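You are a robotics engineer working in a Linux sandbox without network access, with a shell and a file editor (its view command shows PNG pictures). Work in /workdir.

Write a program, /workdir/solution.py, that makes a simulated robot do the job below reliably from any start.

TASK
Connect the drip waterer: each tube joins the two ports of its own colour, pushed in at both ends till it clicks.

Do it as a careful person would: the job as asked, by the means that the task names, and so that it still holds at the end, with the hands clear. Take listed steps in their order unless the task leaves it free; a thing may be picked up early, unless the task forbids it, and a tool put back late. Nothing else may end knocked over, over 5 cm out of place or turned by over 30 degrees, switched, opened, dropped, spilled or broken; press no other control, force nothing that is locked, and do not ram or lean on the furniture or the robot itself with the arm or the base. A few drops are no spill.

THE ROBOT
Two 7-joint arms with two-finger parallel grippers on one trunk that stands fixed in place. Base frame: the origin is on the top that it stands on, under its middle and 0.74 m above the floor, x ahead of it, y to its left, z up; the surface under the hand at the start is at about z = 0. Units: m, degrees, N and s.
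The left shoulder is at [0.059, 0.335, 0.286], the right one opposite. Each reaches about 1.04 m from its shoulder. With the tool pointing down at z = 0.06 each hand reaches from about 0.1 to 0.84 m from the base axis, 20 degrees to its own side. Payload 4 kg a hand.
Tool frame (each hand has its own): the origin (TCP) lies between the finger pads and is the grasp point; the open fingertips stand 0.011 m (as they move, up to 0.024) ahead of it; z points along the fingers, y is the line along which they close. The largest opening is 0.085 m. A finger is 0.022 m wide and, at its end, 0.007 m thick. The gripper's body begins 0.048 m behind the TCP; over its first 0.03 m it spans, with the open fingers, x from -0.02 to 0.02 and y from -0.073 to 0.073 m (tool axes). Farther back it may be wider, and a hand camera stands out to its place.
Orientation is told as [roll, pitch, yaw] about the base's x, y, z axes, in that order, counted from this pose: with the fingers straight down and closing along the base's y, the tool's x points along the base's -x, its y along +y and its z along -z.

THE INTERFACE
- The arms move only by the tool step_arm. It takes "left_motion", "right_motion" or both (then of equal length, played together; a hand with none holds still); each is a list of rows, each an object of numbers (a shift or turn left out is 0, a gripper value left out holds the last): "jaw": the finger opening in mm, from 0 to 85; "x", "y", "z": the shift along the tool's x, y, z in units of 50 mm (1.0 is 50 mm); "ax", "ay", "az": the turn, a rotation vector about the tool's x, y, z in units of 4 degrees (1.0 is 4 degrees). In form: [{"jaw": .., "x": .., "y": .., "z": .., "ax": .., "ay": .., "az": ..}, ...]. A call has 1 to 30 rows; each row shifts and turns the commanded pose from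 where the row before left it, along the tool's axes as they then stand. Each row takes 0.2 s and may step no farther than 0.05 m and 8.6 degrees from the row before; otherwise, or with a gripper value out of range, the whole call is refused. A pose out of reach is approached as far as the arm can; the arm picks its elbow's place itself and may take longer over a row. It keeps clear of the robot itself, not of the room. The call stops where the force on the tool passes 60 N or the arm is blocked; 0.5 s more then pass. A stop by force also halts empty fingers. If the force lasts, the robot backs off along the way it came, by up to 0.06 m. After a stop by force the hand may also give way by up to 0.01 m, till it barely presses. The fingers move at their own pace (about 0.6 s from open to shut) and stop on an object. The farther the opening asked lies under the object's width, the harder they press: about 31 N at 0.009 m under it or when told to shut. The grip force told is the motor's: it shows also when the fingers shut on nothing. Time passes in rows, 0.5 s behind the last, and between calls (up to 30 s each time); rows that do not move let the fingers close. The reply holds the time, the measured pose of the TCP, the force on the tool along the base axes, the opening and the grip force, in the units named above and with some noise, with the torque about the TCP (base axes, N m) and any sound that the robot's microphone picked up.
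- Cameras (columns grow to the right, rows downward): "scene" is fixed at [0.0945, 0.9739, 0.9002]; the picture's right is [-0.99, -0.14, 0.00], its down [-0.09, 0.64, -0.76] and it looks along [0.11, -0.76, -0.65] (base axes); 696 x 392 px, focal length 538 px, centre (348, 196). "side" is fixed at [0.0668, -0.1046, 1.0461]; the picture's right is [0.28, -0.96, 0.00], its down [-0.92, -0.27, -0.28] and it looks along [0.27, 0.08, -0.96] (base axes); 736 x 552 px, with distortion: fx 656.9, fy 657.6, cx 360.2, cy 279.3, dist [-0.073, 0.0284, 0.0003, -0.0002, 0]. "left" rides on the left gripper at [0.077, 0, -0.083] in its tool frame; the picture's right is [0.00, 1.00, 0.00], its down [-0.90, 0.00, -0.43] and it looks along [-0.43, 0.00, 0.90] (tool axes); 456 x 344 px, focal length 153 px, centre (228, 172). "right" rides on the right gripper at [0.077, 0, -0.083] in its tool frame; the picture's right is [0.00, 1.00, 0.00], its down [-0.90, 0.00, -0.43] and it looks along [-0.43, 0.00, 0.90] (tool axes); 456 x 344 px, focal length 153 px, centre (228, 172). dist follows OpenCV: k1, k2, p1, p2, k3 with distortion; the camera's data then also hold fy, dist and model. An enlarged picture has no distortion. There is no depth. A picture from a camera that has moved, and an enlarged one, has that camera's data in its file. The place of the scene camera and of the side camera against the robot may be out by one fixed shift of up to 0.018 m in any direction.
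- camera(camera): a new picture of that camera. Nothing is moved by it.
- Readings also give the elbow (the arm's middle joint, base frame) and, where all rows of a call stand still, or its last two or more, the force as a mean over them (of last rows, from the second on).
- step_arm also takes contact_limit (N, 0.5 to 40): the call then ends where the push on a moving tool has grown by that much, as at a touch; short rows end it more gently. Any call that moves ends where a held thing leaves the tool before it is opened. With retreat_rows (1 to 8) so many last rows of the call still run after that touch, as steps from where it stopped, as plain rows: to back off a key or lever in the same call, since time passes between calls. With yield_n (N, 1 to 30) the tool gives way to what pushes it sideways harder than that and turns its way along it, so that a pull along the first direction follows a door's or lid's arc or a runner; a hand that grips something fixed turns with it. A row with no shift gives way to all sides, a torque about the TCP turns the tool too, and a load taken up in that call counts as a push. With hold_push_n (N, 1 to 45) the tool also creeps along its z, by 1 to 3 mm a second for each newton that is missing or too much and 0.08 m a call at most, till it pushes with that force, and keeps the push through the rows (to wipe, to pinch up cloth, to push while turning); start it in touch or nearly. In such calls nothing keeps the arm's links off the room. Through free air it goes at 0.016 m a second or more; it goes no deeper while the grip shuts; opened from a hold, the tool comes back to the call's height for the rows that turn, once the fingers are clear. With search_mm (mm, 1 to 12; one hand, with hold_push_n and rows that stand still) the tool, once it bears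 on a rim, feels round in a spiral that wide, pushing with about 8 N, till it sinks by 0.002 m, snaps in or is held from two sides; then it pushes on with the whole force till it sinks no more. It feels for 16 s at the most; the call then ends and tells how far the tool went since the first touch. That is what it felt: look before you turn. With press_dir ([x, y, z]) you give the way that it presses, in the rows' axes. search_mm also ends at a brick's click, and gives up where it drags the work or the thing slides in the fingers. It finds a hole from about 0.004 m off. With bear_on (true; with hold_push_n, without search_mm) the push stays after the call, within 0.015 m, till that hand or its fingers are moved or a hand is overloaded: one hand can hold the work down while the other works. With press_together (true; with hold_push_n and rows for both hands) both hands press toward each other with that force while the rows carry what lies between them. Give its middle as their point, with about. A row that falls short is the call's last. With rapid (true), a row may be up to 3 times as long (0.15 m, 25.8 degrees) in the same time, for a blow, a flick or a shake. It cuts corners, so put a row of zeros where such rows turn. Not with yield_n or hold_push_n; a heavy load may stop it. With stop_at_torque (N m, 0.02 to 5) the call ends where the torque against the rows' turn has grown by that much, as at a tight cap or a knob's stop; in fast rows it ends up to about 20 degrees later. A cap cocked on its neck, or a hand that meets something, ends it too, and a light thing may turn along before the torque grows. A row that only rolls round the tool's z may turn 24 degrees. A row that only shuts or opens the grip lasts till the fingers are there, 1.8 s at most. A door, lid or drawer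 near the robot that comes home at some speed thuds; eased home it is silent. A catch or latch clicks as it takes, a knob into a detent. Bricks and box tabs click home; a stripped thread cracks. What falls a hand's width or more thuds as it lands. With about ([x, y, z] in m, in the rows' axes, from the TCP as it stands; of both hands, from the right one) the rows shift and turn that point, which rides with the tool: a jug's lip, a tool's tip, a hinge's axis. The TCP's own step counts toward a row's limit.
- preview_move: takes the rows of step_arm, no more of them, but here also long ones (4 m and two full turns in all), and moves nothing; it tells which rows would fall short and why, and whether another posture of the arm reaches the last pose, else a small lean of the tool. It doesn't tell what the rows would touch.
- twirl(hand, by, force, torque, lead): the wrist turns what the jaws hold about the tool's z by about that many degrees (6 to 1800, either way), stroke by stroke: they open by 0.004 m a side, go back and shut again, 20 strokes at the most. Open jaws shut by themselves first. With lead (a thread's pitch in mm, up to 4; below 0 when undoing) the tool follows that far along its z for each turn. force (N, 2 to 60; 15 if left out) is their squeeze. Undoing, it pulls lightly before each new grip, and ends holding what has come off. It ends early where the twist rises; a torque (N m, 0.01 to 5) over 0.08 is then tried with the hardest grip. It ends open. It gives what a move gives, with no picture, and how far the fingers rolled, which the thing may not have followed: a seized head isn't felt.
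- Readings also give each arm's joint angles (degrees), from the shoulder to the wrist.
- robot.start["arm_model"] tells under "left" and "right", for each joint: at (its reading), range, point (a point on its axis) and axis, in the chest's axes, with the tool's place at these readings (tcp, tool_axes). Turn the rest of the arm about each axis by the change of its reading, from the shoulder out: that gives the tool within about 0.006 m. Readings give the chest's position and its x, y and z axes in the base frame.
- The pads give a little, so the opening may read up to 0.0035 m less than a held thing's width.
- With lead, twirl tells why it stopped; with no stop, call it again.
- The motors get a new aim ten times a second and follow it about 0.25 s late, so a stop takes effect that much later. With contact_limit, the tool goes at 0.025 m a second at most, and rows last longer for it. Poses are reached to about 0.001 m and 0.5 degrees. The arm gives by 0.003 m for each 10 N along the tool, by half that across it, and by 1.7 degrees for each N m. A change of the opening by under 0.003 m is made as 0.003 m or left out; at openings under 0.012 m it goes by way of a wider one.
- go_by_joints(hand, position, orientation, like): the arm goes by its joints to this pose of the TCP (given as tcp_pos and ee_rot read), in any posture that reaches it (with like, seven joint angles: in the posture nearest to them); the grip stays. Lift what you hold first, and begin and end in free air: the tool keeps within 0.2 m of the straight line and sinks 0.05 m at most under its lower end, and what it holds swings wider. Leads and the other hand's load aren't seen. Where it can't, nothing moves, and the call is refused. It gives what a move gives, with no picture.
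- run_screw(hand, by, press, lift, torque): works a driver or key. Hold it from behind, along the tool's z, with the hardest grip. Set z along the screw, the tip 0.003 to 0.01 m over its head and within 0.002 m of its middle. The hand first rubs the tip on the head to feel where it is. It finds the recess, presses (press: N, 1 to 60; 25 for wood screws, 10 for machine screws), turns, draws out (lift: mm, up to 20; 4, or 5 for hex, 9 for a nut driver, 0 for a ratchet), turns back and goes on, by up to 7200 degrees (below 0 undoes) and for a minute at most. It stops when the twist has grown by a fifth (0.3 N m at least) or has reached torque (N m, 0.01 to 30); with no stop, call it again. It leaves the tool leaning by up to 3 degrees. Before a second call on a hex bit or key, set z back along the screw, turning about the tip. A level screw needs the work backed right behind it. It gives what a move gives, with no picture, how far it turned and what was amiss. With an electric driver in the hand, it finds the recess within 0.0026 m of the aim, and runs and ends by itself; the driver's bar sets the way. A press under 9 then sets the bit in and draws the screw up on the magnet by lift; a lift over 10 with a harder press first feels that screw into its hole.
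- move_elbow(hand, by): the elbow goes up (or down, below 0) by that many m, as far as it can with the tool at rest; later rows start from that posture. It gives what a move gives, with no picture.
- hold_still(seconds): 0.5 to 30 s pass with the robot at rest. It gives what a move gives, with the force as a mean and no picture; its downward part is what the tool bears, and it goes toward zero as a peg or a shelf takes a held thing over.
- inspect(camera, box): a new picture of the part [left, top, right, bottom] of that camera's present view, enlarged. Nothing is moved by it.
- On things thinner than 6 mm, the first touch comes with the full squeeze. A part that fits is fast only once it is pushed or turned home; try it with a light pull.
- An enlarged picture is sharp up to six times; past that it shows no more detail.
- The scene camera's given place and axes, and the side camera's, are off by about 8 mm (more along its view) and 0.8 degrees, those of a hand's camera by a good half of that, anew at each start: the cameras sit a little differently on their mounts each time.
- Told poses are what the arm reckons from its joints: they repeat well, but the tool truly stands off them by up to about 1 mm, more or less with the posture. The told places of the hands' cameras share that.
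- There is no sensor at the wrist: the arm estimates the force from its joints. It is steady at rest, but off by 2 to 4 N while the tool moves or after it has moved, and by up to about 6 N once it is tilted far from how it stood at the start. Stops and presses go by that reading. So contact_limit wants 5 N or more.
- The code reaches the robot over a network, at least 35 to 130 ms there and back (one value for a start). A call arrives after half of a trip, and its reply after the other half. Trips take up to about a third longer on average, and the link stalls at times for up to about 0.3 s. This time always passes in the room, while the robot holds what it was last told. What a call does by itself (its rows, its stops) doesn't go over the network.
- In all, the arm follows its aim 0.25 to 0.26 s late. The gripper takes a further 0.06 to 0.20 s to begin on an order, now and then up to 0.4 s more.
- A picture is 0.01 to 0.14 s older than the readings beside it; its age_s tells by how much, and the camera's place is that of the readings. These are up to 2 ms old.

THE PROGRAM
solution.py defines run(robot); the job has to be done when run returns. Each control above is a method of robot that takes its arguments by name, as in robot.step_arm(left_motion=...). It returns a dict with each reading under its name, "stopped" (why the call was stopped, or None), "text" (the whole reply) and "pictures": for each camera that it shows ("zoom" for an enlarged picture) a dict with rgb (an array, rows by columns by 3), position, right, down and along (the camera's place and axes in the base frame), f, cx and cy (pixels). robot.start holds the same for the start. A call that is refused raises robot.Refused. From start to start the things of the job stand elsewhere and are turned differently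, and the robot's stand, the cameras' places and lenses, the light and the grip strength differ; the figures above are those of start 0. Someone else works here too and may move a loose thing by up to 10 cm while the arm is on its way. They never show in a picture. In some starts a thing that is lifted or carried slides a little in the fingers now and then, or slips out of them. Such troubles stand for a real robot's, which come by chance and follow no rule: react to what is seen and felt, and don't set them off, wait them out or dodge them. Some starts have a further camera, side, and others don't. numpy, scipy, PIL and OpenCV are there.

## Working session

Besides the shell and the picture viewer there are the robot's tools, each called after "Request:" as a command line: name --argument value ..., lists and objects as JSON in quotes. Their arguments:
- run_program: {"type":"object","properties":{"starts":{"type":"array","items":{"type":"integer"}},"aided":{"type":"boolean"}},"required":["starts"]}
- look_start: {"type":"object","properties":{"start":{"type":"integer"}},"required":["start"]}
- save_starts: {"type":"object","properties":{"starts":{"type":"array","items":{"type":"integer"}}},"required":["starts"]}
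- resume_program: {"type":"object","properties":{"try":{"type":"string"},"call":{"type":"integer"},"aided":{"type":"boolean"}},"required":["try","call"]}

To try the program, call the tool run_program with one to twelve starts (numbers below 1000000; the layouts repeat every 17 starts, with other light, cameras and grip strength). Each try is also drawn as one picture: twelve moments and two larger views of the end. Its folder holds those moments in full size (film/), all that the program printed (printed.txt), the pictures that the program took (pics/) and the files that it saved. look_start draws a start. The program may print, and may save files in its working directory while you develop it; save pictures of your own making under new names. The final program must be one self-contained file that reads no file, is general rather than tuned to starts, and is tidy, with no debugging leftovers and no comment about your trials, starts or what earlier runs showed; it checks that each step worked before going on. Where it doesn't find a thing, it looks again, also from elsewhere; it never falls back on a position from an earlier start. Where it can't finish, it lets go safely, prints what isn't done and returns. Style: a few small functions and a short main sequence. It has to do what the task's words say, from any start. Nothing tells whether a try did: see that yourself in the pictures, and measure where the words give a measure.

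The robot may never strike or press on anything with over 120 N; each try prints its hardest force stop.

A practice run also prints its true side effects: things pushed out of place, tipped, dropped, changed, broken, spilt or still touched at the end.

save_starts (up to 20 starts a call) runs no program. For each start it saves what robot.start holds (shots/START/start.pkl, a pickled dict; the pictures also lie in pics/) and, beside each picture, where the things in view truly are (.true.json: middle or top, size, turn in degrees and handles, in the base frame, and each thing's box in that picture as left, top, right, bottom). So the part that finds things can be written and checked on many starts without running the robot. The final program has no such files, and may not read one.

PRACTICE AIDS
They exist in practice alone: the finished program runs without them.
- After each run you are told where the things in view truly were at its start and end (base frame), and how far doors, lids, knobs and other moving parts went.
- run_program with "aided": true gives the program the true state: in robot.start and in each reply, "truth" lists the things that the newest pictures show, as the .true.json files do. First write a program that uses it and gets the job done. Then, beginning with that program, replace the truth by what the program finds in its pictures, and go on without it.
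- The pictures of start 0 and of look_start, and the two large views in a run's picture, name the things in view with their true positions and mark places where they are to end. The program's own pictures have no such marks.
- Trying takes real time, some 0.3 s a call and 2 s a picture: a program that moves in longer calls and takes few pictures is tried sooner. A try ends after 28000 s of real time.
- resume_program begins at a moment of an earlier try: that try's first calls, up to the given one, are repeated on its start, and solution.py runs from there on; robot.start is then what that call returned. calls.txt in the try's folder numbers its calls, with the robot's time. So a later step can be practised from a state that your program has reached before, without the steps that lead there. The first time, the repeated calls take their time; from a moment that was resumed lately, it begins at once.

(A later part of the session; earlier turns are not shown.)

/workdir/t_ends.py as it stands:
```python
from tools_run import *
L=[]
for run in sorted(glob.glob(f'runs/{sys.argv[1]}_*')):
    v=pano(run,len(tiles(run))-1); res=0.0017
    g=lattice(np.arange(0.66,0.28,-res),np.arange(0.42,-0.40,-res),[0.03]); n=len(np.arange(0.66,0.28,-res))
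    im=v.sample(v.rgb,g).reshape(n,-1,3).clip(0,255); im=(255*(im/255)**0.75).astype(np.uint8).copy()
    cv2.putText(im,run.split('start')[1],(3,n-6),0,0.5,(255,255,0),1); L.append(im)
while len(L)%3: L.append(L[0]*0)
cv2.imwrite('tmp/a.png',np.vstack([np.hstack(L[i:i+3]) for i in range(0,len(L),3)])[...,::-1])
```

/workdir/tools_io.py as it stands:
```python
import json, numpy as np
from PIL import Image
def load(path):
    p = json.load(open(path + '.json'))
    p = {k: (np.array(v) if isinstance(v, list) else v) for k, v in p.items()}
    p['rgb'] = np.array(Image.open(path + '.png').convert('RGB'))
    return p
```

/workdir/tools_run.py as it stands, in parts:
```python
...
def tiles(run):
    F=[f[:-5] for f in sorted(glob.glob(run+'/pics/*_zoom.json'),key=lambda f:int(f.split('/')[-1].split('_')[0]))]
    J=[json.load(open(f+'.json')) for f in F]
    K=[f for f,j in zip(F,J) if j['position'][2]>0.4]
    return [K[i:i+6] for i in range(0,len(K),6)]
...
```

View /workdir/tmp/a.png

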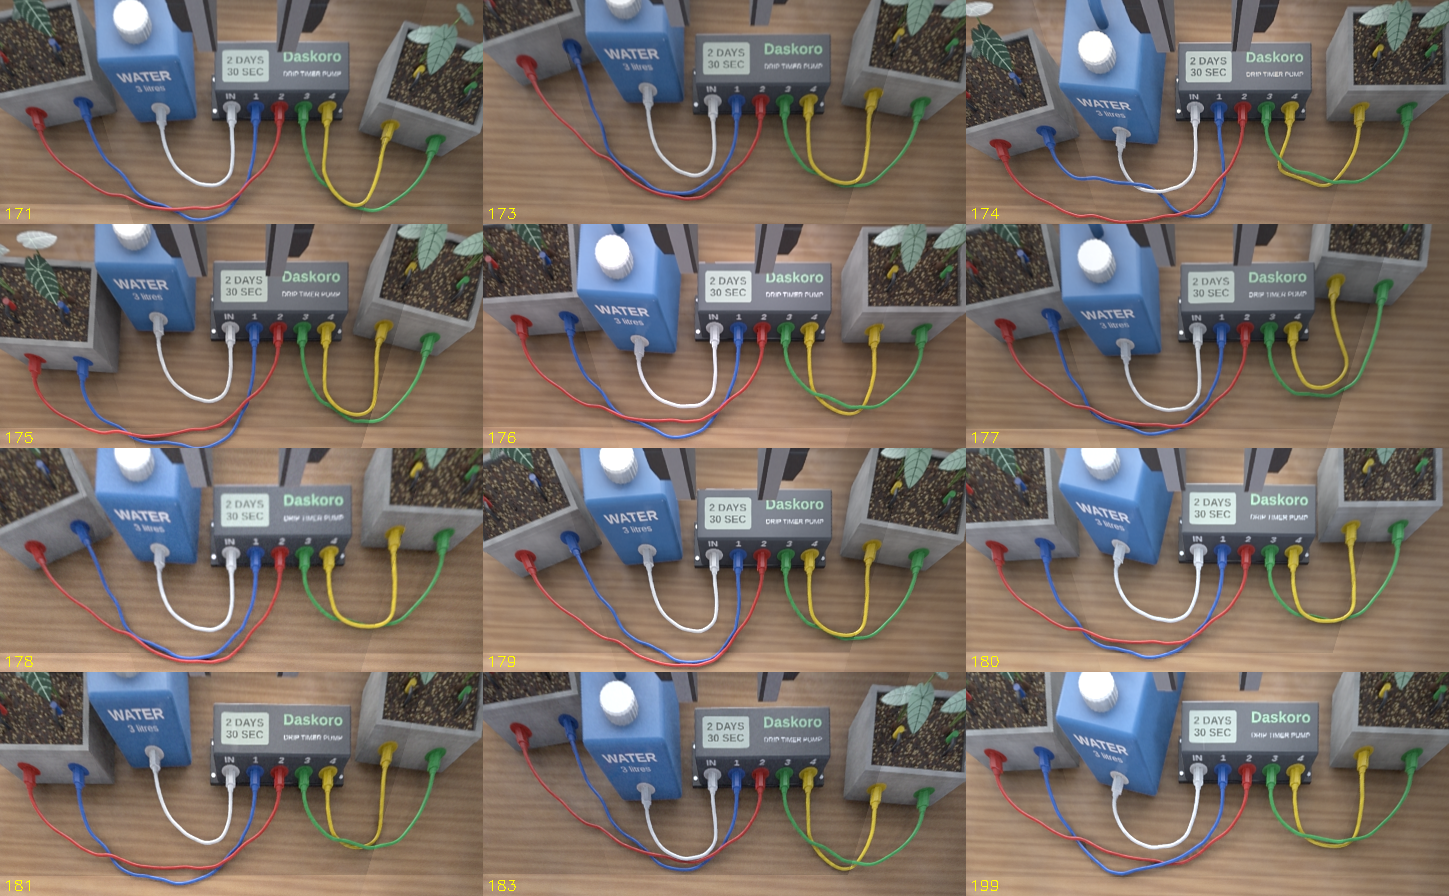

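Request:
run_program --starts '[184,185,187,257,271,267,191,196,194,198,274,288]'

```text
start 184: the program ran to its end; ended at 821 s after 533 calls; force stops 0; side effects: none; picture: runs/054_start184/film.png
truly, at the start (base frame, m): red tube middle [0.233, -0.074, 0.003]; red coupler middle [0.228, 0.206, 0.007], turned -1.0 degrees; red coupler middle [0.239, -0.353, 0.007], turned -1.0 degrees; blue tube middle [0.358, 0.051, 0.005]; blue coupler middle [0.307, 0.295, 0.007], turned 4.0 degrees; blue coupler middle [0.435, -0.185, 0.008], turned 116.0 degrees; green tube middle [0.287, -0.077, 0.004]; green coupler middle [0.318, 0.104, 0.007], turned -11.0 degrees; green coupler middle [0.256, -0.259, 0.007], turned -11.0 degrees; yellow tube middle [0.371, -0.204, 0.004]; yellow coupler middle [0.423, -0.059, 0.007], turned -31.0 degrees; yellow coupler middle [0.32, -0.35, 0.007], turned -23.0 degrees; white tube middle [0.434, 0.264, 0.004]; white coupler middle [0.413, 0.407, 0.007], turned 7.0 degrees; white coupler middle [0.454, 0.121, 0.007], turned 7.0 degrees; silver dragon planter middle [0.54, -0.278, 0.077], turned -89.0 degrees
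truly, at the end (base frame, m): red tube middle [0.367, 0.142, 0.016]; red coupler middle [0.474, 0.349, 0.036], turned -83.0 degrees; red coupler middle [0.469, -0.055, 0.035], turned -9.0 degrees; blue tube middle [0.368, 0.115, 0.014]; blue coupler middle [0.488, 0.27, 0.036], turned 113.0 degrees; blue coupler middle [0.469, -0.015, 0.036], turned 74.0 degrees; green tube middle [0.387, -0.212, 0.023]; green coupler middle [0.469, -0.095, 0.035], turned -141.0 degrees; green coupler middle [0.466, -0.32, 0.036], turned -88.0 degrees; yellow tube middle [0.388, -0.194, 0.019]; yellow coupler middle [0.469, -0.135, 0.036], turned -99.0 degrees; yellow coupler middle [0.464, -0.24, 0.036], turned -86.0 degrees; white tube middle [0.398, 0.085, 0.026]; white coupler middle [0.47, 0.156, 0.036], turned -90.0 degrees; white coupler middle [0.469, 0.025, 0.036], turned 17.0 degrees
Every tube has clicked home at both ends.

start 185: the program ran to its end; ended at 881 s after 601 calls; force stops 0; side effects: none; picture: runs/054_start185/film.png
truly, at the start (base frame, m): red tube middle [0.262, 0.133, 0.005]; red coupler middle [0.296, 0.41, 0.007], turned -9.0 degrees; red coupler middle [0.226, -0.144, 0.007], turned -11.0 degrees; blue tube middle [0.249, -0.068, 0.003]; blue coupler middle [0.209, 0.178, 0.007], turned 5.0 degrees; blue coupler middle [0.278, -0.315, 0.007], turned 8.0 degrees; green tube middle [0.377, -0.2, 0.004]; green coupler middle [0.439, -0.029, 0.007], turned -13.0 degrees; green coupler middle [0.318, -0.372, 0.007], turned -9.0 degrees; yellow tube middle [0.375, -0.187, 0.006]; yellow coupler middle [0.379, -0.032, 0.007], turned -8.0 degrees; yellow coupler middle [0.378, -0.341, 0.007], turned 146.0 degrees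; white tube middle [0.354, 0.209, 0.004]; white coupler middle [0.357, 0.354, 0.007], turned -3.0 degrees; white coupler middle [0.35, 0.065, 0.007], turned -3.0 degrees; silver dragon planter middle [0.512, -0.278, 0.077], turned -105.0 degrees
truly, at the end (base frame, m): red tube middle [0.392, 0.141, 0.016]; red coupler middle [0.525, 0.345, 0.036], turned -104.0 degrees; red coupler middle [0.469, -0.055, 0.035], turned -77.0 degrees; blue tube middle [0.4, 0.123, 0.014]; blue coupler middle [0.548, 0.268, 0.036], turned 109.0 degrees; blue coupler middle [0.469, -0.015, 0.036], turned -18.0 degrees; green tube middle [0.364, -0.189, 0.017]; green coupler middle [0.469, -0.095, 0.035], turned -174.0 degrees; green coupler middle [0.428, -0.298, 0.036], turned -100.0 degrees; yellow tube middle [0.378, -0.173, 0.023]; yellow coupler middle [0.469, -0.135, 0.035], turned 103.0 degrees; yellow coupler middle [0.449, -0.22, 0.036], turned -103.0 degrees; white tube middle [0.397, 0.08, 0.024]; white coupler middle [0.47, 0.148, 0.036], turned -97.0 degrees; white coupler middle [0.469, 0.025, 0.035], turned -5.0 degrees
Setback: the fingers met something on their way down
Setback: the fingers met something on their way down
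Every tube has clicked home at both ends.

start 187: the program ran to its end; ended at 715 s after 494 calls; force stops 0; side effects: none; picture: runs/054_start187/film.png
truly, at the start (base frame, m): red tube middle [0.183, 0.018, 0.003]; red coupler middle [0.209, 0.297, 0.007], turned -7.0 degrees; red coupler middle [0.157, -0.26, 0.007], turned -7.0 degrees; blue tube middle [0.265, -0.01, 0.003]; blue coupler middle [0.286, 0.239, 0.007], turned -7.0 degrees; blue coupler middle [0.244, -0.258, 0.007], turned -7.0 degrees; green tube middle [0.349, -0.223, 0.004]; green coupler middle [0.324, -0.04, 0.007], turned 6.0 degrees; green coupler middle [0.375, -0.406, 0.007], turned 6.0 degrees; yellow tube middle [0.407, -0.216, 0.004]; yellow coupler middle [0.365, -0.067, 0.007], turned 15.0 degrees; yellow coupler middle [0.449, -0.365, 0.007], turned 15.0 degrees; white tube middle [0.346, 0.234, 0.004]; white coupler middle [0.293, 0.368, 0.007], turned 20.0 degrees; white coupler middle [0.398, 0.099, 0.007], turned 20.0 degrees; water canister middle [0.621, 0.134, 0.083], turned -98.0 degrees
truly, at the end (base frame, m): red tube middle [0.355, 0.135, 0.017]; red coupler middle [0.454, 0.343, 0.036], turned -78.0 degrees; red coupler middle [0.469, -0.055, 0.035], turned 0.0 degrees; blue tube middle [0.358, 0.115, 0.014]; blue coupler middle [0.471, 0.265, 0.036], turned -81.0 degrees; blue coupler middle [0.469, -0.015, 0.036], turned -1.0 degrees; green tube middle [0.403, -0.221, 0.023]; green coupler middle [0.469, -0.095, 0.036], turned -162.0 degrees; green coupler middle [0.492, -0.331, 0.036], turned -76.0 degrees; yellow tube middle [0.4, -0.195, 0.022]; yellow coupler middle [0.469, -0.135, 0.036], turned -172.0 degrees; yellow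 coupler middle [0.476, -0.253, 0.036], turned -76.0 degrees; white tube middle [0.411, 0.091, 0.025]; white coupler middle [0.496, 0.151, 0.035], turned -105.0 degrees; white coupler middle [0.469, 0.025, 0.036], turned 7.0 degrees
Every tube has clicked home at both ends.

start 257: the program ran to its end; ended at 1003 s after 688 calls; force stops 0; side effects: none; picture: runs/054_start257/film.png
truly, at the start (base frame, m): red tube middle [0.286, 0.124, 0.003]; red coupler middle [0.341, 0.398, 0.007], turned -13.0 degrees; red coupler middle [0.231, -0.15, 0.007], turned -13.0 degrees; blue tube middle [0.414, -0.04, 0.003]; blue coupler middle [0.418, 0.209, 0.007], turned -3.0 degrees; blue coupler middle [0.409, -0.29, 0.007], turned -3.0 degrees; green tube middle [0.443, -0.046, 0.004]; green coupler middle [0.43, 0.138, 0.007], turned 3.0 degrees; green coupler middle [0.457, -0.23, 0.007], turned 3.0 degrees; yellow tube middle [0.378, -0.216, 0.004]; yellow coupler middle [0.375, -0.061, 0.007], turned 0.0 degrees; yellow coupler middle [0.382, -0.37, 0.007], turned 0.0 degrees; white tube middle [0.383, 0.171, 0.004]; white coupler middle [0.379, 0.315, 0.007], turned 0.0 degrees; white coupler middle [0.386, 0.027, 0.007], turned 0.0 degrees; silver dragon planter middle [0.629, -0.247, 0.077], turned -103.0 degrees
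truly, at the end (base frame, m): red tube middle [0.364, 0.145, 0.017]; red coupler middle [0.461, 0.355, 0.036], turned 109.0 degrees; red coupler middle [0.469, -0.055, 0.036], turned -10.0 degrees; blue tube middle [0.357, 0.129, 0.014]; blue coupler middle [0.465, 0.275, 0.036], turned -87.0 degrees; blue coupler middle [0.469, -0.015, 0.036], turned -105.0 degrees; green tube middle [0.433, -0.217, 0.022]; green coupler middle [0.469, -0.095, 0.036], turned -23.0 degrees; green coupler middle [0.55, -0.307, 0.036], turned -86.0 degrees; yellow tube middle [0.435, -0.206, 0.025]; yellow coupler middle [0.469, -0.135, 0.036], turned -177.0 degrees; yellow coupler middle [0.546, -0.228, 0.036], turned -96.0 degrees; white tube middle [0.405, 0.092, 0.025]; white coupler middle [0.482, 0.159, 0.036], turned -101.0 degrees; white coupler middle [0.469, 0.025, 0.036], turned 2.0 degrees
Setback: the fingers met something on their way down
Setback: the fingers shut to 4.4 mm
Every tube has clicked home at both ends.

start 271: the program ran to its end; ended at 922 s after 614 calls; force stops 0; side effects: none; picture: runs/054_start271/film.png
truly, at the start (base frame, m): red tube middle [0.241, 0.073, 0.003]; red coupler middle [0.268, 0.351, 0.007], turned -8.0 degrees; red coupler middle [0.194, -0.202, 0.007], turned -8.0 degrees; blue tube middle [0.239, -0.018, 0.006]; blue coupler middle [0.213, 0.23, 0.007], turned 110.0 degrees; blue coupler middle [0.272, -0.264, 0.007], turned 4.0 degrees; green tube middle [0.369, -0.248, 0.004]; green coupler middle [0.333, -0.067, 0.007], turned 10.0 degrees; green coupler middle [0.405, -0.429, 0.007], turned 10.0 degrees; yellow tube middle [0.439, -0.145, 0.004]; yellow coupler middle [0.451, 0.009,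 0.007], turned -6.0 degrees; yellow coupler middle [0.426, -0.299, 0.007], turned -6.0 degrees; white tube middle [0.241, 0.11, 0.006]; white coupler middle [0.309, 0.237, 0.007], turned 131.0 degrees; white coupler middle [0.177, -0.018, 0.007], turned -23.0 degrees; water canister middle [0.555, 0.14, 0.083], turned -94.0 degrees
truly, at the end (base frame, m): red tube middle [0.432, 0.164, 0.014]; red coupler middle [0.568, 0.372, 0.036], turned -84.0 degrees; red coupler middle [0.469, -0.055, 0.036], turned -8.0 degrees; blue tube middle [0.42, 0.138, 0.029]; blue coupler middle [0.573, 0.292, 0.036], turned 96.0 degrees; blue coupler middle [0.469, -0.015, 0.036], turned 2.0 degrees; green tube middle [0.468, -0.216, 0.026]; green coupler middle [0.469, -0.095, 0.036], turned -163.0 degrees; green coupler middle [0.605, -0.278, 0.036], turned -59.0 degrees; yellow tube middle [0.456, -0.207, 0.019]; yellow coupler middle [0.469, -0.135, 0.035], turned -171.0 degrees; yellow coupler middle [0.568, -0.206, 0.036], turned -51.0 degrees; white tube middle [0.379, 0.08, 0.026]; white coupler middle [0.43, 0.15, 0.036], turned -97.0 degrees; white coupler middle [0.469, 0.025, 0.036], turned 78.0 degrees
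Every tube has clicked home at both ends.

start 267: the program ran to its end; ended at 1303 s after 950 calls; force stops 0; side effects: none; picture: runs/054_start267/film.png
truly, at the start (base frame, m): red tube middle [0.249, 0.138, 0.004]; red coupler middle [0.246, 0.416, 0.007], turned 4.0 degrees; red coupler middle [0.261, -0.138, 0.007], turned 30.0 degrees; blue tube middle [0.252, -0.029, 0.003]; blue coupler middle [0.287, 0.213, 0.007], turned 1.0 degrees; blue coupler middle [0.215, -0.27, 0.007], turned -2.0 degrees; green tube middle [0.376, -0.071, 0.004]; green coupler middle [0.338, 0.109, 0.007], turned 8.0 degrees; green coupler middle [0.417, -0.251, 0.007], turned 10.0 degrees; yellow tube middle [0.341, -0.188, 0.004]; yellow coupler middle [0.276, -0.05, 0.007], turned 31.0 degrees; yellow coupler middle [0.375, -0.338, 0.007], turned 3.0 degrees; white tube middle [0.373, 0.227, 0.004]; white coupler middle [0.349, 0.37, 0.007], turned 8.0 degrees; white coupler middle [0.396, 0.085, 0.007], turned 8.0 degrees; water canister middle [0.578, 0.129, 0.083], turned -103.0 degrees
truly, at the end (base frame, m): red tube middle [0.38, 0.151, 0.017]; red coupler middle [0.49, 0.36, 0.036], turned -83.0 degrees; red coupler middle [0.469, -0.055, 0.036], turned 2.0 degrees; blue tube middle [0.373, 0.135, 0.013]; blue coupler middle [0.494, 0.28, 0.036], turned 99.0 degrees; blue coupler middle [0.469, -0.015, 0.036], turned 20.0 degrees; green tube middle [0.409, -0.227, 0.03]; green coupler middle [0.469, -0.095, 0.036], turned -91.0 degrees; green coupler middle [0.492, -0.346, 0.036], turned -83.0 degrees; yellow tube middle [0.399, -0.215, 0.025]; yellow coupler middle [0.468, -0.135, 0.036], turned 120.0 degrees; yellow coupler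 middle [0.482, -0.267, 0.036], turned -78.0 degrees; white tube middle [0.392, 0.093, 0.026]; white coupler middle [0.455, 0.158, 0.036], turned -105.0 degrees; white coupler middle [0.469, 0.025, 0.036], turned 91.0 degrees
Setback: the coupler does not sit well in the fingers
Setback: the fingers met something on their way down
Setback: the fingers shut to 0.0 mm
The yellow tube has come out of the right planter.
Setback: the coupler does not lie as it seemed to
Setback: the coupler does not lie as it seemed to
Setback: the coupler does not sit well in the fingers
Every tube has clicked home at both ends.

start 191: the program ran to its end; ended at 913 s after 607 calls; force stops 0; side effects: none; picture: runs/054_start191/film.png
truly, at the start (base frame, m): red tube middle [0.235, -0.008, 0.003]; red coupler middle [0.217, 0.271, 0.007], turned 2.0 degrees; red coupler middle [0.252, -0.287, 0.007], turned 1.0 degrees; blue tube middle [0.395, 0.083, 0.006]; blue coupler middle [0.329, 0.317, 0.008], turned 117.0 degrees; blue coupler middle [0.447, -0.156, 0.008], turned 112.0 degrees; green tube middle [0.347, -0.22, 0.004]; green coupler middle [0.305, -0.041, 0.007], turned 12.0 degrees; green coupler middle [0.391, -0.4, 0.007], turned 12.0 degrees; yellow tube middle [0.412, -0.128, 0.004]; yellow coupler middle [0.417, 0.026, 0.007], turned 1.0 degrees; yellow coupler middle [0.408, -0.282, 0.007], turned -1.0 degrees; white tube middle [0.366, 0.242, 0.004]; white coupler middle [0.384, 0.383, 0.007], turned 0.0 degrees; white coupler middle [0.335, 0.102, 0.007], turned -9.0 degrees; water canister middle [0.554, 0.139, 0.083], turned -95.0 degrees
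truly, at the end (base frame, m): red tube middle [0.337, 0.133, 0.013]; red coupler middle [0.409, 0.351, 0.036], turned -79.0 degrees; red coupler middle [0.469, -0.055, 0.036], turned -4.0 degrees; blue tube middle [0.35, 0.13, 0.019]; blue coupler middle [0.431, 0.274, 0.036], turned 107.0 degrees; blue coupler middle [0.469, -0.015, 0.035], turned 90.0 degrees; green tube middle [0.391, -0.216, 0.025]; green coupler middle [0.469, -0.095, 0.036], turned 179.0 degrees; green coupler middle [0.468, -0.333, 0.036], turned -86.0 degrees; yellow tube middle [0.396, -0.186, 0.019]; yellow coupler middle [0.469, -0.135, 0.036], turned -91.0 degrees; yellow coupler middle [0.468, -0.253, 0.036], turned 90.0 degrees; white tube middle [0.38, 0.082, 0.019]; white coupler middle [0.429, 0.151, 0.036], turned -96.0 degrees; white coupler middle [0.469, 0.025, 0.036], turned 81.0 degrees
Setback: the fingers met something on their way down
Setback: the coupler has got away from between the fingers
Setback: the coupler does not sit well in the fingers
Every tube has clicked home at both ends.

start 196: the program ran to its end; ended at 747 s after 500 calls; force stops 0; side effects: none; picture: runs/054_start196/film.png
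truly, at the start (base frame, m): red tube middle [0.226, -0.047, 0.003]; red coupler middle [0.248, 0.232, 0.007], turned -6.0 degrees; red coupler middle [0.205, -0.325, 0.007], turned -7.0 degrees; blue tube middle [0.277, 0.1, 0.003]; blue coupler middle [0.291, 0.349, 0.007], turned -5.0 degrees; blue coupler middle [0.263, -0.149, 0.007], turned -5.0 degrees; green tube middle [0.33, -0.212, 0.004]; green coupler middle [0.295, -0.03, 0.007], turned 9.0 degrees; green coupler middle [0.365, -0.393, 0.007], turned 9.0 degrees; yellow tube middle [0.454, -0.271, 0.004]; yellow coupler middle [0.433, -0.118, 0.007], turned 7.0 degrees; yellow coupler middle [0.476, -0.424, 0.007], turned 7.0 degrees; white tube middle [0.405, 0.166, 0.004]; white coupler middle [0.429, 0.309, 0.007], turned -10.0 degrees; white coupler middle [0.382, 0.024, 0.007], turned -11.0 degrees; silver dragon planter middle [0.552, -0.29, 0.077], turned -100.0 degrees
truly, at the end (base frame, m): red tube middle [0.359, 0.123, 0.014]; red coupler middle [0.467, 0.336, 0.036], turned -71.0 degrees; red coupler middle [0.469, -0.055, 0.035], turned 1.0 degrees; blue tube middle [0.373, 0.107, 0.014]; blue coupler middle [0.498, 0.262, 0.036], turned 117.0 degrees; blue coupler middle [0.469, -0.015, 0.036], turned 15.0 degrees; green tube middle [0.389, -0.206, 0.018]; green coupler middle [0.469, -0.095, 0.035], turned -153.0 degrees; green coupler middle [0.471, -0.316, 0.036], turned -95.0 degrees; yellow tube middle [0.398, -0.193, 0.022]; yellow coupler middle [0.469, -0.135, 0.036], turned 177.0 degrees; yellow coupler middle [0.485, -0.237, 0.036], turned -86.0 degrees; white tube middle [0.399, 0.074, 0.024]; white coupler middle [0.476, 0.136, 0.035], turned -99.0 degrees; white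 coupler middle [0.469, 0.025, 0.036], turned -27.0 degrees
Every tube has clicked home at both ends.

start 194: the program ran to its end; ended at 1312 s after 838 calls; force stops 0; side effects: none; picture: runs/054_start194/film.png
truly, at the start (base frame, m): red tube middle [0.19, 0.05, 0.003]; red coupler middle [0.142, 0.326, 0.007], turned 8.0 degrees; red coupler middle [0.238, -0.225, 0.007], turned 8.0 degrees; blue tube middle [0.366, 0.148, 0.003]; blue coupler middle [0.424, 0.391, 0.007], turned -15.0 degrees; blue coupler middle [0.308, -0.095, 0.007], turned -16.0 degrees; green tube middle [0.425, -0.081, 0.004]; green coupler middle [0.418, 0.103, 0.007], turned 1.0 degrees; green coupler middle [0.433, -0.265, 0.007], turned 1.0 degrees; yellow tube middle [0.387, -0.214, 0.004]; yellow coupler middle [0.386, -0.059, 0.007], turned -1.0 degrees; yellow coupler middle [0.388, -0.368, 0.007], turned -1.0 degrees; white tube middle [0.309, 0.151, 0.004]; white coupler middle [0.313, 0.296, 0.007], turned -3.0 degrees; white coupler middle [0.305, 0.007, 0.007], turned -3.0 degrees; silver dragon planter middle [0.622, -0.217, 0.077], turned -122.0 degrees
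truly, at the end (base frame, m): red tube middle [0.37, 0.143, 0.016]; red coupler middle [0.48, 0.35, 0.036], turned -83.0 degrees; red coupler middle [0.469, -0.054, 0.035], turned -7.0 degrees; blue tube middle [0.371, 0.125, 0.014]; blue coupler middle [0.496, 0.272, 0.036], turned 113.0 degrees; blue coupler middle [0.469, -0.015, 0.036], turned 15.0 degrees; green tube middle [0.42, -0.203, 0.017]; green coupler middle [0.469, -0.095, 0.036], turned -99.0 degrees; green coupler middle [0.537, -0.285, 0.036], turned -92.0 degrees; yellow tube middle [0.436, -0.193, 0.021]; yellow coupler middle [0.469, -0.135, 0.036], turned -178.0 degrees; yellow coupler middle [0.546, -0.205, 0.036], turned -94.0 degrees; white tube middle [0.385, 0.076, 0.025]; white coupler middle [0.445, 0.148, 0.036], turned -90.0 degrees; white coupler middle [0.469, 0.025, 0.036], turned 78.0 degrees
Setback: the coupler does not sit well in the fingers
Setback: the coupler does not sit well in the fingers
Setback: the coupler does not lie as it seemed to
Setback: the coupler does not lie as it seemed to
Setback: the coupler does not lie as it seemed to
Setback: the coupler does not lie as it seemed to
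Setback: the fingers met something on their way down
Every tube has clicked home at both ends.

start 198: the program ran to its end; ended at 883 s after 597 calls; force stops 0; side effects: none; picture: runs/054_start198/film.png
truly, at the start (base frame, m): red tube middle [0.209, 0.077, 0.003]; red coupler middle [0.182, 0.356, 0.007], turned 4.0 degrees; red coupler middle [0.236, -0.201, 0.007], turned 3.0 degrees; blue tube middle [0.371, 0.011, 0.003]; blue coupler middle [0.328, 0.257, 0.007], turned 8.0 degrees; blue coupler middle [0.415, -0.234, 0.007], turned 8.0 degrees; green tube middle [0.43, -0.236, 0.004]; green coupler middle [0.409, -0.053, 0.007], turned 5.0 degrees; green coupler middle [0.451, -0.42, 0.007], turned 5.0 degrees; yellow tube middle [0.46, -0.077, 0.004]; yellow coupler middle [0.438, 0.076, 0.007], turned 7.0 degrees; yellow coupler middle [0.482, -0.23, 0.007], turned 7.0 degrees; white tube middle [0.364, 0.243, 0.004]; white coupler middle [0.353, 0.387, 0.007], turned 3.0 degrees; white coupler middle [0.374, 0.099, 0.007], turned 3.0 degrees; water canister middle [0.624, 0.156, 0.083], turned -87.0 degrees
truly, at the end (base frame, m): red tube middle [0.368, 0.148, 0.016]; red coupler middle [0.469, 0.353, 0.036], turned -128.0 degrees; red coupler middle [0.469, -0.055, 0.036], turned -21.0 degrees; blue tube middle [0.36, 0.129, 0.012]; blue coupler middle [0.469, 0.273, 0.036], turned -95.0 degrees; blue coupler middle [0.469, -0.015, 0.035], turned 3.0 degrees; green tube middle [0.404, -0.21, 0.021]; green coupler middle [0.469, -0.095, 0.036], turned -21.0 degrees; green coupler middle [0.502, -0.312, 0.036], turned -93.0 degrees; yellow tube middle [0.412, -0.196, 0.023]; yellow coupler middle [0.469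, -0.135, 0.036], turned -72.0 degrees; yellow coupler middle [0.511, -0.233, 0.036], turned 83.0 degrees; white tube middle [0.411, 0.085, 0.025]; white coupler middle [0.498, 0.149, 0.036], turned -154.0 degrees; white coupler middle [0.469, 0.025, 0.036], turned 23.0 degrees
Every tube has clicked home at both ends.

start 274: the program ran to its end; ended at 1012 s after 666 calls; force stops 0; side effects: none; picture: runs/054_start274/film.png
truly, at the start (base frame, m): red tube middle [0.286, 0.124, 0.003]; red coupler middle [0.341, 0.398, 0.007], turned -13.0 degrees; red coupler middle [0.231, -0.15, 0.007], turned -13.0 degrees; blue tube middle [0.414, -0.04, 0.003]; blue coupler middle [0.418, 0.209, 0.007], turned -3.0 degrees; blue coupler middle [0.409, -0.29, 0.007], turned -3.0 degrees; green tube middle [0.443, -0.046, 0.004]; green coupler middle [0.43, 0.138, 0.007], turned 3.0 degrees; green coupler middle [0.457, -0.23, 0.007], turned 3.0 degrees; yellow tube middle [0.378, -0.216, 0.004]; yellow coupler middle [0.375, -0.061, 0.007], turned 0.0 degrees; yellow coupler middle [0.382, -0.37, 0.007], turned 0.0 degrees; white tube middle [0.383, 0.171, 0.004]; white coupler middle [0.379, 0.315, 0.007], turned 0.0 degrees; white coupler middle [0.386, 0.027, 0.007], turned 0.0 degrees; water canister middle [0.607, 0.143, 0.083], turned -97.0 degrees
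truly, at the end (base frame, m): red tube middle [0.364, 0.145, 0.017]; red coupler middle [0.461, 0.355, 0.036], turned 109.0 degrees; red coupler middle [0.469, -0.055, 0.036], turned 12.0 degrees; blue tube middle [0.357, 0.129, 0.013]; blue coupler middle [0.465, 0.275, 0.036], turned -87.0 degrees; blue coupler middle [0.469, -0.015, 0.036], turned -7.0 degrees; green tube middle [0.434, -0.216, 0.021]; green coupler middle [0.469, -0.095, 0.036], turned -91.0 degrees; green coupler middle [0.551, -0.309, 0.036], turned -86.0 degrees; yellow tube middle [0.436, -0.205, 0.025]; yellow coupler middle [0.469, -0.135, 0.036], turned -157.0 degrees; yellow coupler middle [0.548, -0.229, 0.036], turned -92.0 degrees; white tube middle [0.405, 0.092, 0.025]; white coupler middle [0.482, 0.159, 0.035], turned -104.0 degrees; white coupler middle [0.469, 0.025, 0.036], turned 5.0 degrees
Setback: the fingers shut to 4.7 mm
Every tube has clicked home at both ends.

start 288: the program ran to its end; ended at 881 s after 584 calls; force stops 0; side effects: none; picture: runs/054_start288/film.png
truly, at the start (base frame, m): red tube middle [0.241, 0.073, 0.003]; red coupler middle [0.268, 0.351, 0.007], turned -8.0 degrees; red coupler middle [0.194, -0.202, 0.007], turned -8.0 degrees; blue tube middle [0.239, -0.018, 0.006]; blue coupler middle [0.213, 0.23, 0.007], turned 110.0 degrees; blue coupler middle [0.272, -0.264, 0.007], turned 4.0 degrees; green tube middle [0.369, -0.248, 0.004]; green coupler middle [0.333, -0.067, 0.007], turned 10.0 degrees; green coupler middle [0.405, -0.429, 0.007], turned 10.0 degrees; yellow tube middle [0.439, -0.145, 0.004]; yellow coupler middle [0.451, 0.009, 0.007], turned -6.0 degrees; yellow coupler middle [0.426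, -0.299, 0.007], turned -6.0 degrees; white tube middle [0.241, 0.11, 0.006]; white coupler middle [0.309, 0.237, 0.007], turned 131.0 degrees; white coupler middle [0.177, -0.018, 0.007], turned -23.0 degrees; water canister middle [0.555, 0.14, 0.083], turned -94.0 degrees
truly, at the end (base frame, m): red tube middle [0.423, 0.163, 0.014]; red coupler middle [0.554, 0.375, 0.036], turned -77.0 degrees; red coupler middle [0.469, -0.055, 0.036], turned 10.0 degrees; blue tube middle [0.416, 0.137, 0.028]; blue coupler middle [0.564, 0.296, 0.036], turned 100.0 degrees; blue coupler middle [0.469, -0.015, 0.036], turned 8.0 degrees; green tube middle [0.471, -0.215, 0.027]; green coupler middle [0.469, -0.095, 0.036], turned 176.0 degrees; green coupler middle [0.608, -0.273, 0.036], turned -59.0 degrees; yellow tube middle [0.457, -0.206, 0.02]; yellow coupler middle [0.469, -0.135, 0.035], turned -169.0 degrees; yellow coupler middle [0.57, -0.203, 0.036], turned -60.0 degrees; white tube middle [0.379, 0.08, 0.026]; white coupler middle [0.43, 0.15, 0.036], turned -97.0 degrees; white coupler middle [0.469, 0.025, 0.036], turned 78.0 degrees
Setback: the left planter did not come along
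Every tube has clicked home at both ends.
```

```bash
cd /workdir && python t_ends.py 054 && cat tools_run.py | head -50; head -3 runs/054_start267/calls.txt | cut -c1-250; grep -n -i "pop\|stopped" runs/054_start267/calls.txt | head -20 | cut -c1-200; ls runs/054_start267
```

```text
import sys,re,glob,json
exec(open('/workdir/solution.py').read())
from tools_io import load
def tiles(run):
    F=[f[:-5] for f in sorted(glob.glob(run+'/pics/*_zoom.json'),key=lambda f:int(f.split('/')[-1].split('_')[0]))]
    J=[json.load(open(f+'.json')) for f in F]
    K=[f for f,j in zip(F,J) if j['position'][2]>0.4]
    return [K[i:i+6] for i in range(0,len(K),6)]
def mounts(run):
    return [np.array(m.split()[:6],float) for m in re.findall(r'mount \[(.*?)\]',open(run+'/printed.txt').read())]
def gains(run,hand):
    f=glob.glob(run+'/pics/000_%s.png'%['left','right'][hand])
    return white_balance(load(f[0][:-4])['rgb']) if f else np.ones(3,np.float32)
def pano(run,k,hand=0):
    whole, f, centre = np.zeros((688, 1368, 3), np.uint8), 459.0, np.array([684.0, 516.0])
    for n in tiles(run)[k]:
        tile=load(n); scale=f/tile['f']; shift = centre - 0.5 - scale * (np.array([tile["cx"], tile["cy"]]) - 0.5)
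        cv2.warpAffine(tile["rgb"], np.c_[np.eye(2) * scale, shift], whole.shape[1::-1], whole, borderMode=cv2.BORDER_TRANSPARENT)
    M=mounts(run)
    whole=whole.astype(np.float32)*gains(run,hand)
    return View({**tile, "rgb": whole, "f": f, "cx": centre[0], "cy": centre[1]}, M[min(hand,len(M)-1)] if M else np.zeros(6))
def top(view,res=0.0015,z=0.005):
    g=lattice(np.arange(0.68,0.08,-res),np.arange(0.48,-0.48,-res),[z]); n=len(np.arange(0.68,0.08,-res))
    return view.sample(view.rgb,g).reshape(n,-1,3).clip(0,255).astype(np.uint8)
if __name__=='__main__':
    run=sys.argv[1]; T=tiles(run); ks=[int(k) for k in sys.argv[3:]] or range(len(T)); cols=int(sys.argv[2]); L=[]
    for k in ks:
        im=top(pano(run,k),0.96*cols/1280).copy(); im=(255*(im/255)**0.75).astype(np.uint8); cv2.putText(im,f"{k%len(T)}:{T[k][0].split('/')[-1][:-5]}",(3,16),0,0.5,(255,255,0),1); L.append(im)
    while len(L)%cols: L.append(L[0]*0)
    cv2.imwrite('/workdir/tmp/a.png',np.vstack([np.hstack(L[i:i+cols]) for i in range(0,len(L),cols)])[...,::-1])
1 1.8 s go_by_joints
2 3.7 s go_by_joints
3 6.0 s go_by_joints
calls.txt
film
film.png
pics
printed.txt
solution.py
```

View /workdir/tmp/a.png

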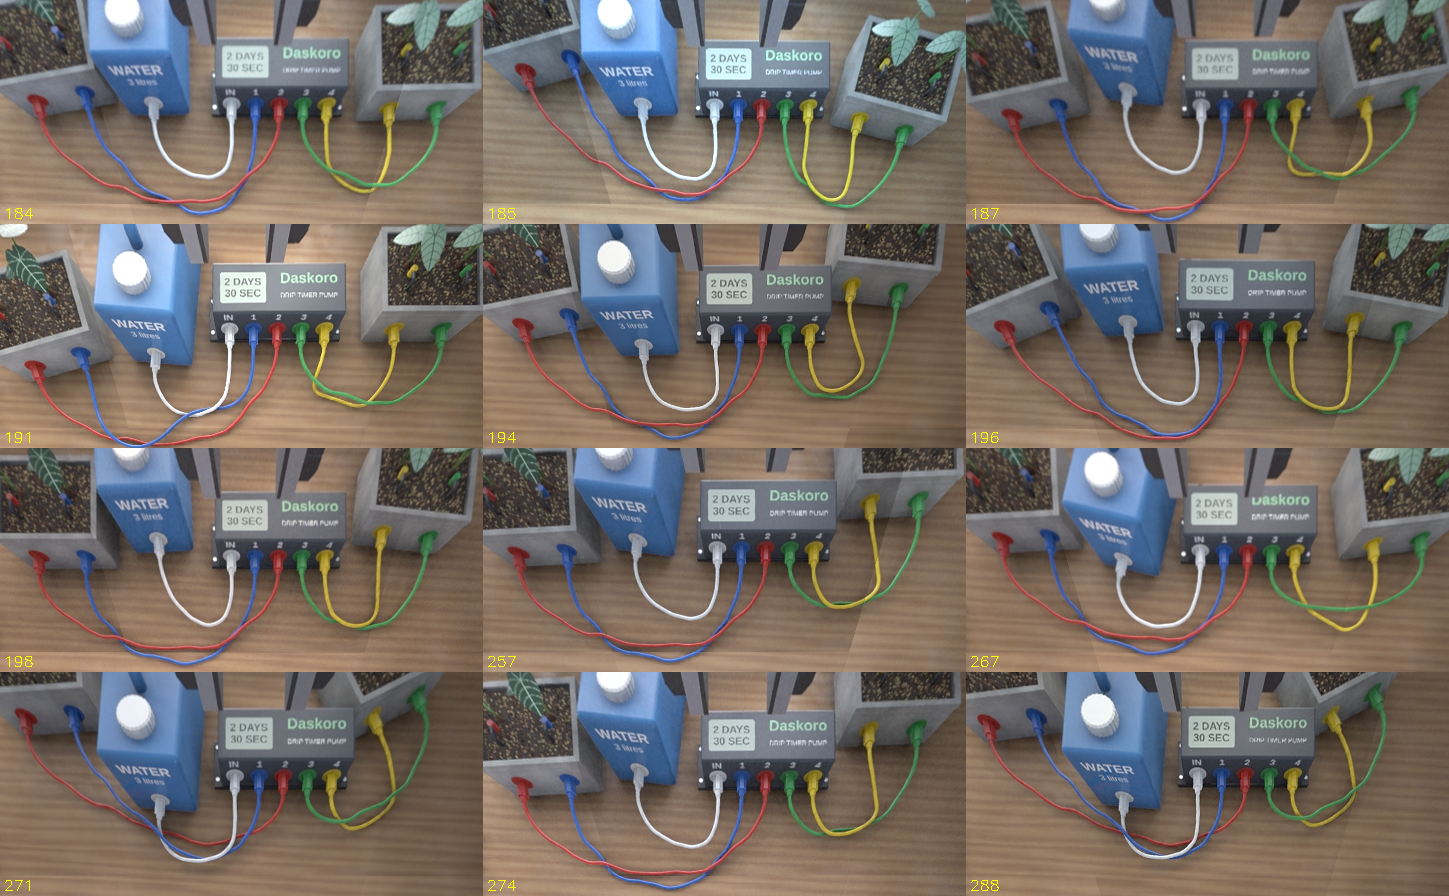

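```bash
cd /workdir && python - <<'EOF'
from tools_run import *
T=tiles('runs/054_start267'); print(len(T),[t[0].split('/')[-1] for t in T])
EOF
python tools_run.py runs/054_start267 4 $(seq 2 21); cat runs/054_start267/printed.txt
```

```text
38 ['007_zoom', '042_zoom', '093_zoom', '170_zoom', '214_zoom', '223_zoom', '232_zoom', '283_zoom', '328_zoom', '336_zoom', '346_zoom', '389_zoom', '398_zoom', '407_zoom', '437_zoom', '446_zoom', '455_zoom', '483_zoom', '491_zoom', '501_zoom', '532_zoom', '540_zoom', '549_zoom', '604_zoom', '613_zoom', '622_zoom', '652_zoom', '660_zoom', '681_zoom', '689_zoom', '714_zoom', '722_zoom', '764_zoom', '809_zoom', '853_zoom', '899_zoom', '944_zoom', '1003_zoom']
Setback: the coupler does not sit well in the fingers
Setback: the fingers met something on their way down
Setback: the fingers shut to 0.0 mm
The yellow tube has come out of the right planter.
Setback: the coupler does not lie as it seemed to
Setback: the coupler does not lie as it seemed to
Setback: the coupler does not sit well in the fingers
Every tube has clicked home at both ends.
```

View /workdir/tmp/a.png

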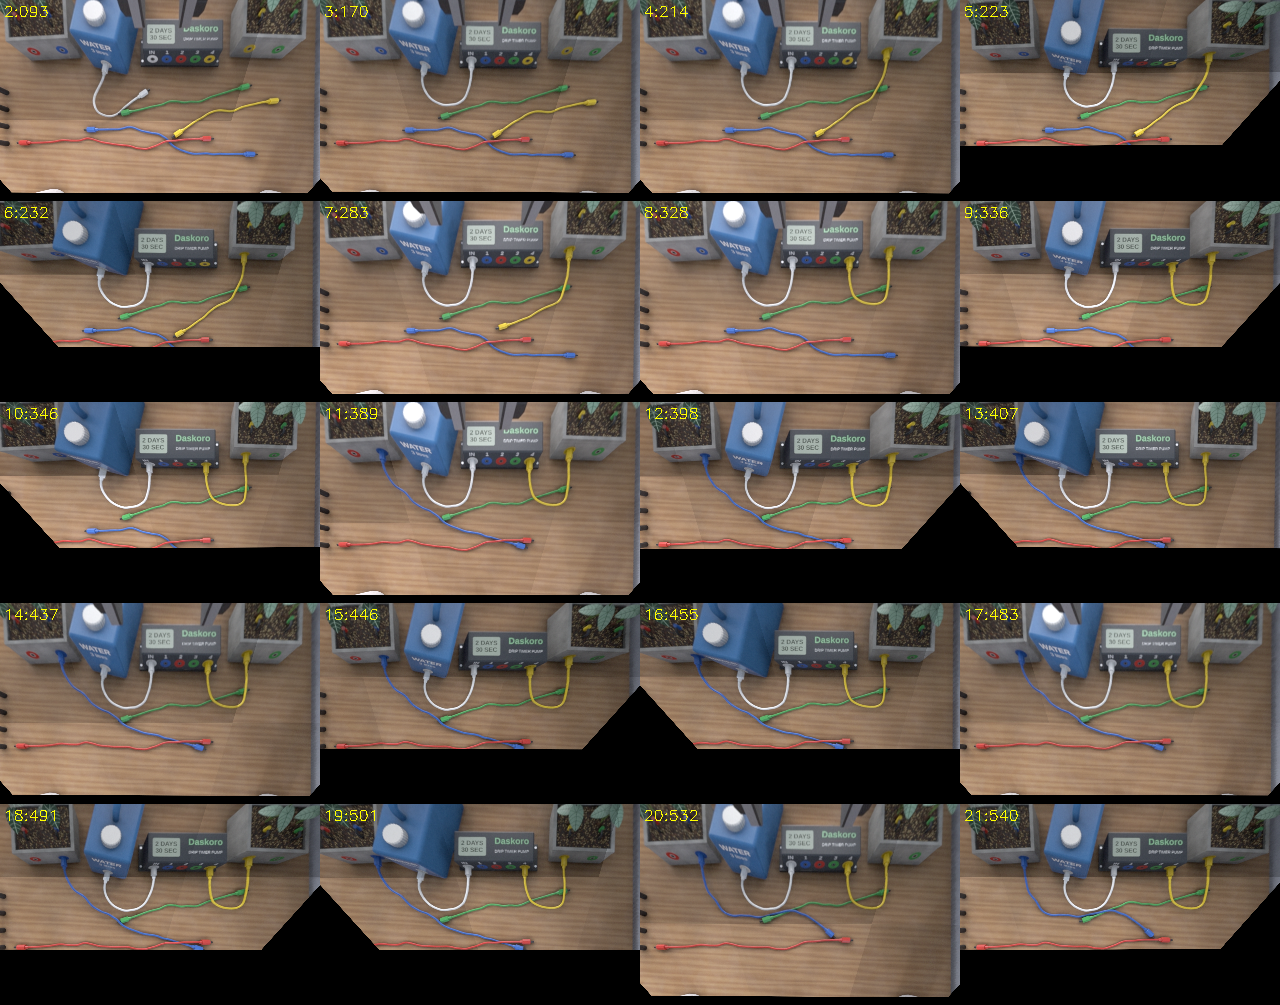

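```bash
cd /workdir && python tools_run.py runs/054_start267 3 $(seq 23 37)
```

```text
(no output)
```

View /workdir/tmp/a.png

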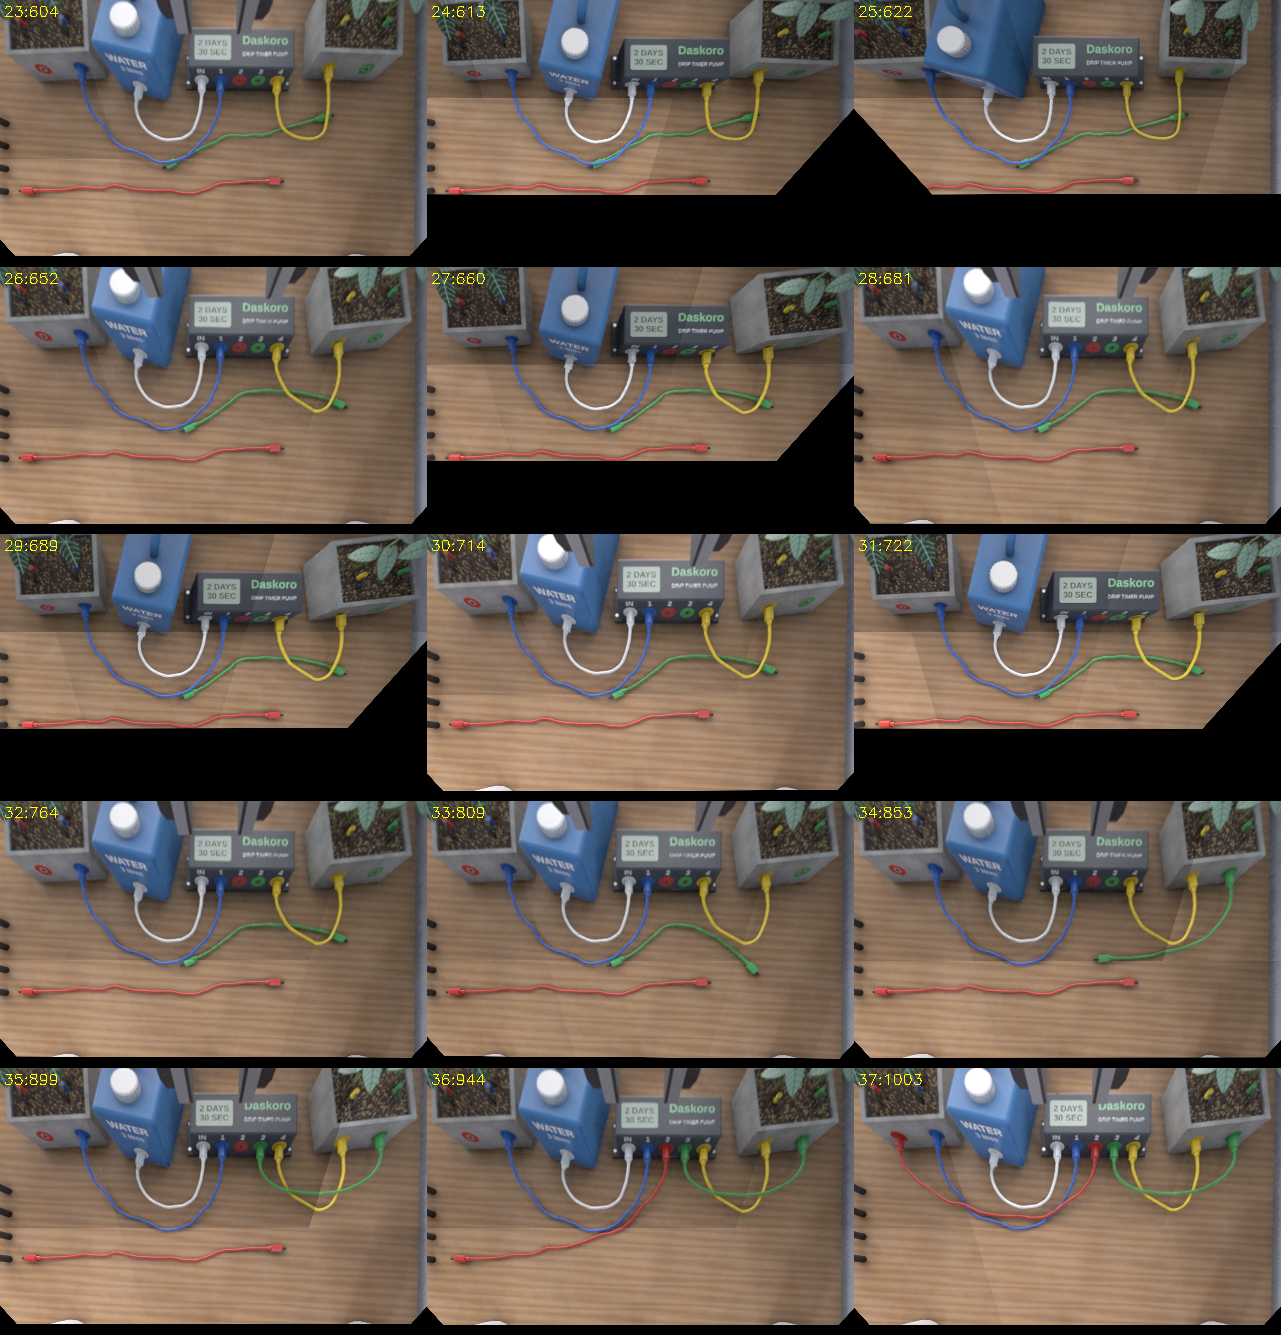

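```bash
cd /workdir && cat t_pics.py; ls runs/054_start267/pics | grep png | awk -F_ '$1>=620 && $1<=655' | tr '\n' ' '; python - <<'EOF'
L=[l.split() for l in open('/workdir/runs/054_start267/calls.txt')]
s=''.join({'inspect':'i','step_arm':'s','hold_still':'h','go_by_joints':'g'}.get(l[3],'?') for l in L)
import re
P=[m.start()+1 for m in re.finditer('iiiiii',s)]
print(list(enumerate(P)))
a,b=P[25],P[26]
for l in L[a+4:b]: print(' '.join(l))
EOF
```

```text
# list zoom pictures taken low, with camera height: t_pics.py run
import sys,glob,json
for f in sorted(glob.glob(f'runs/{sys.argv[1]}/pics/*_zoom.json'),key=lambda f:int(f.split('/')[-1].split('_')[0])):
    j=json.load(open(f)); n=int(f.split('/')[-1].split('_')[0])
    if j['position'][2]<0.3 and int(sys.argv[2])<=n<=int(sys.argv[3]): print(n,'(%.2f %.2f %.2f)'%tuple(j['position']),end='  ')
622_zoom.png 623_zoom.png 624_zoom.png 625_zoom.png 626_zoom.png 627_zoom.png 633_zoom.png 652_zoom.png 653_zoom.png 654_zoom.png 655_zoom.png [(0, 6), (1, 35), (2, 77), (3, 143), (4, 183), (5, 191), (6, 200), (7, 247), (8, 289), (9, 297), (10, 306), (11, 347), (12, 355), (13, 364), (14, 393), (15, 401), (16, 410), (17, 437), (18, 445), (19, 454), (20, 484), (21, 492), (22, 501), (23, 554), (24, 562), (25, 571), (26, 600), (27, 608), (28, 628), (29, 636), (30, 660), (31, 668), (32, 709), (33, 753), (34, 796), (35, 841), (36, 885), (37, 942)]
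576 765.7 s inspect
577 773.3 s go_by_joints
578 776.0 s go_by_joints
579 777.2 s step_arm
580 778.8 s go_by_joints
581 780.0 s hold_still
582 780.0 s inspect
583 781.2 s step_arm
584 784.1 s step_arm
585 785.2 s hold_still
586 787.0 s step_arm
587 788.0 s hold_still
588 789.3 s step_arm
589 793.0 s step_arm
590 794.8 s go_by_joints
591 798.5 s step_arm
592 800.9 s step_arm
593 801.9 s step_arm
594 803.0 s step_arm
595 804.8 s go_by_joints
596 806.6 s go_by_joints
597 808.6 s go_by_joints
598 810.7 s go_by_joints
599 811.9 s hold_still
600 811.9 s inspect
```

```bash
cd /workdir && cat > solution.py <<'EOF'
def run(robot):
    r = robot.start
    print({k: r[k] for k in r if k.startswith("right_") and "joint" not in k}, r.get("stopped"), r.get("heard"))
    robot.camera(camera="right")
    robot.inspect(camera="scene", box=[380, 100, 600, 260])
EOF
```

```text
(no output)
```

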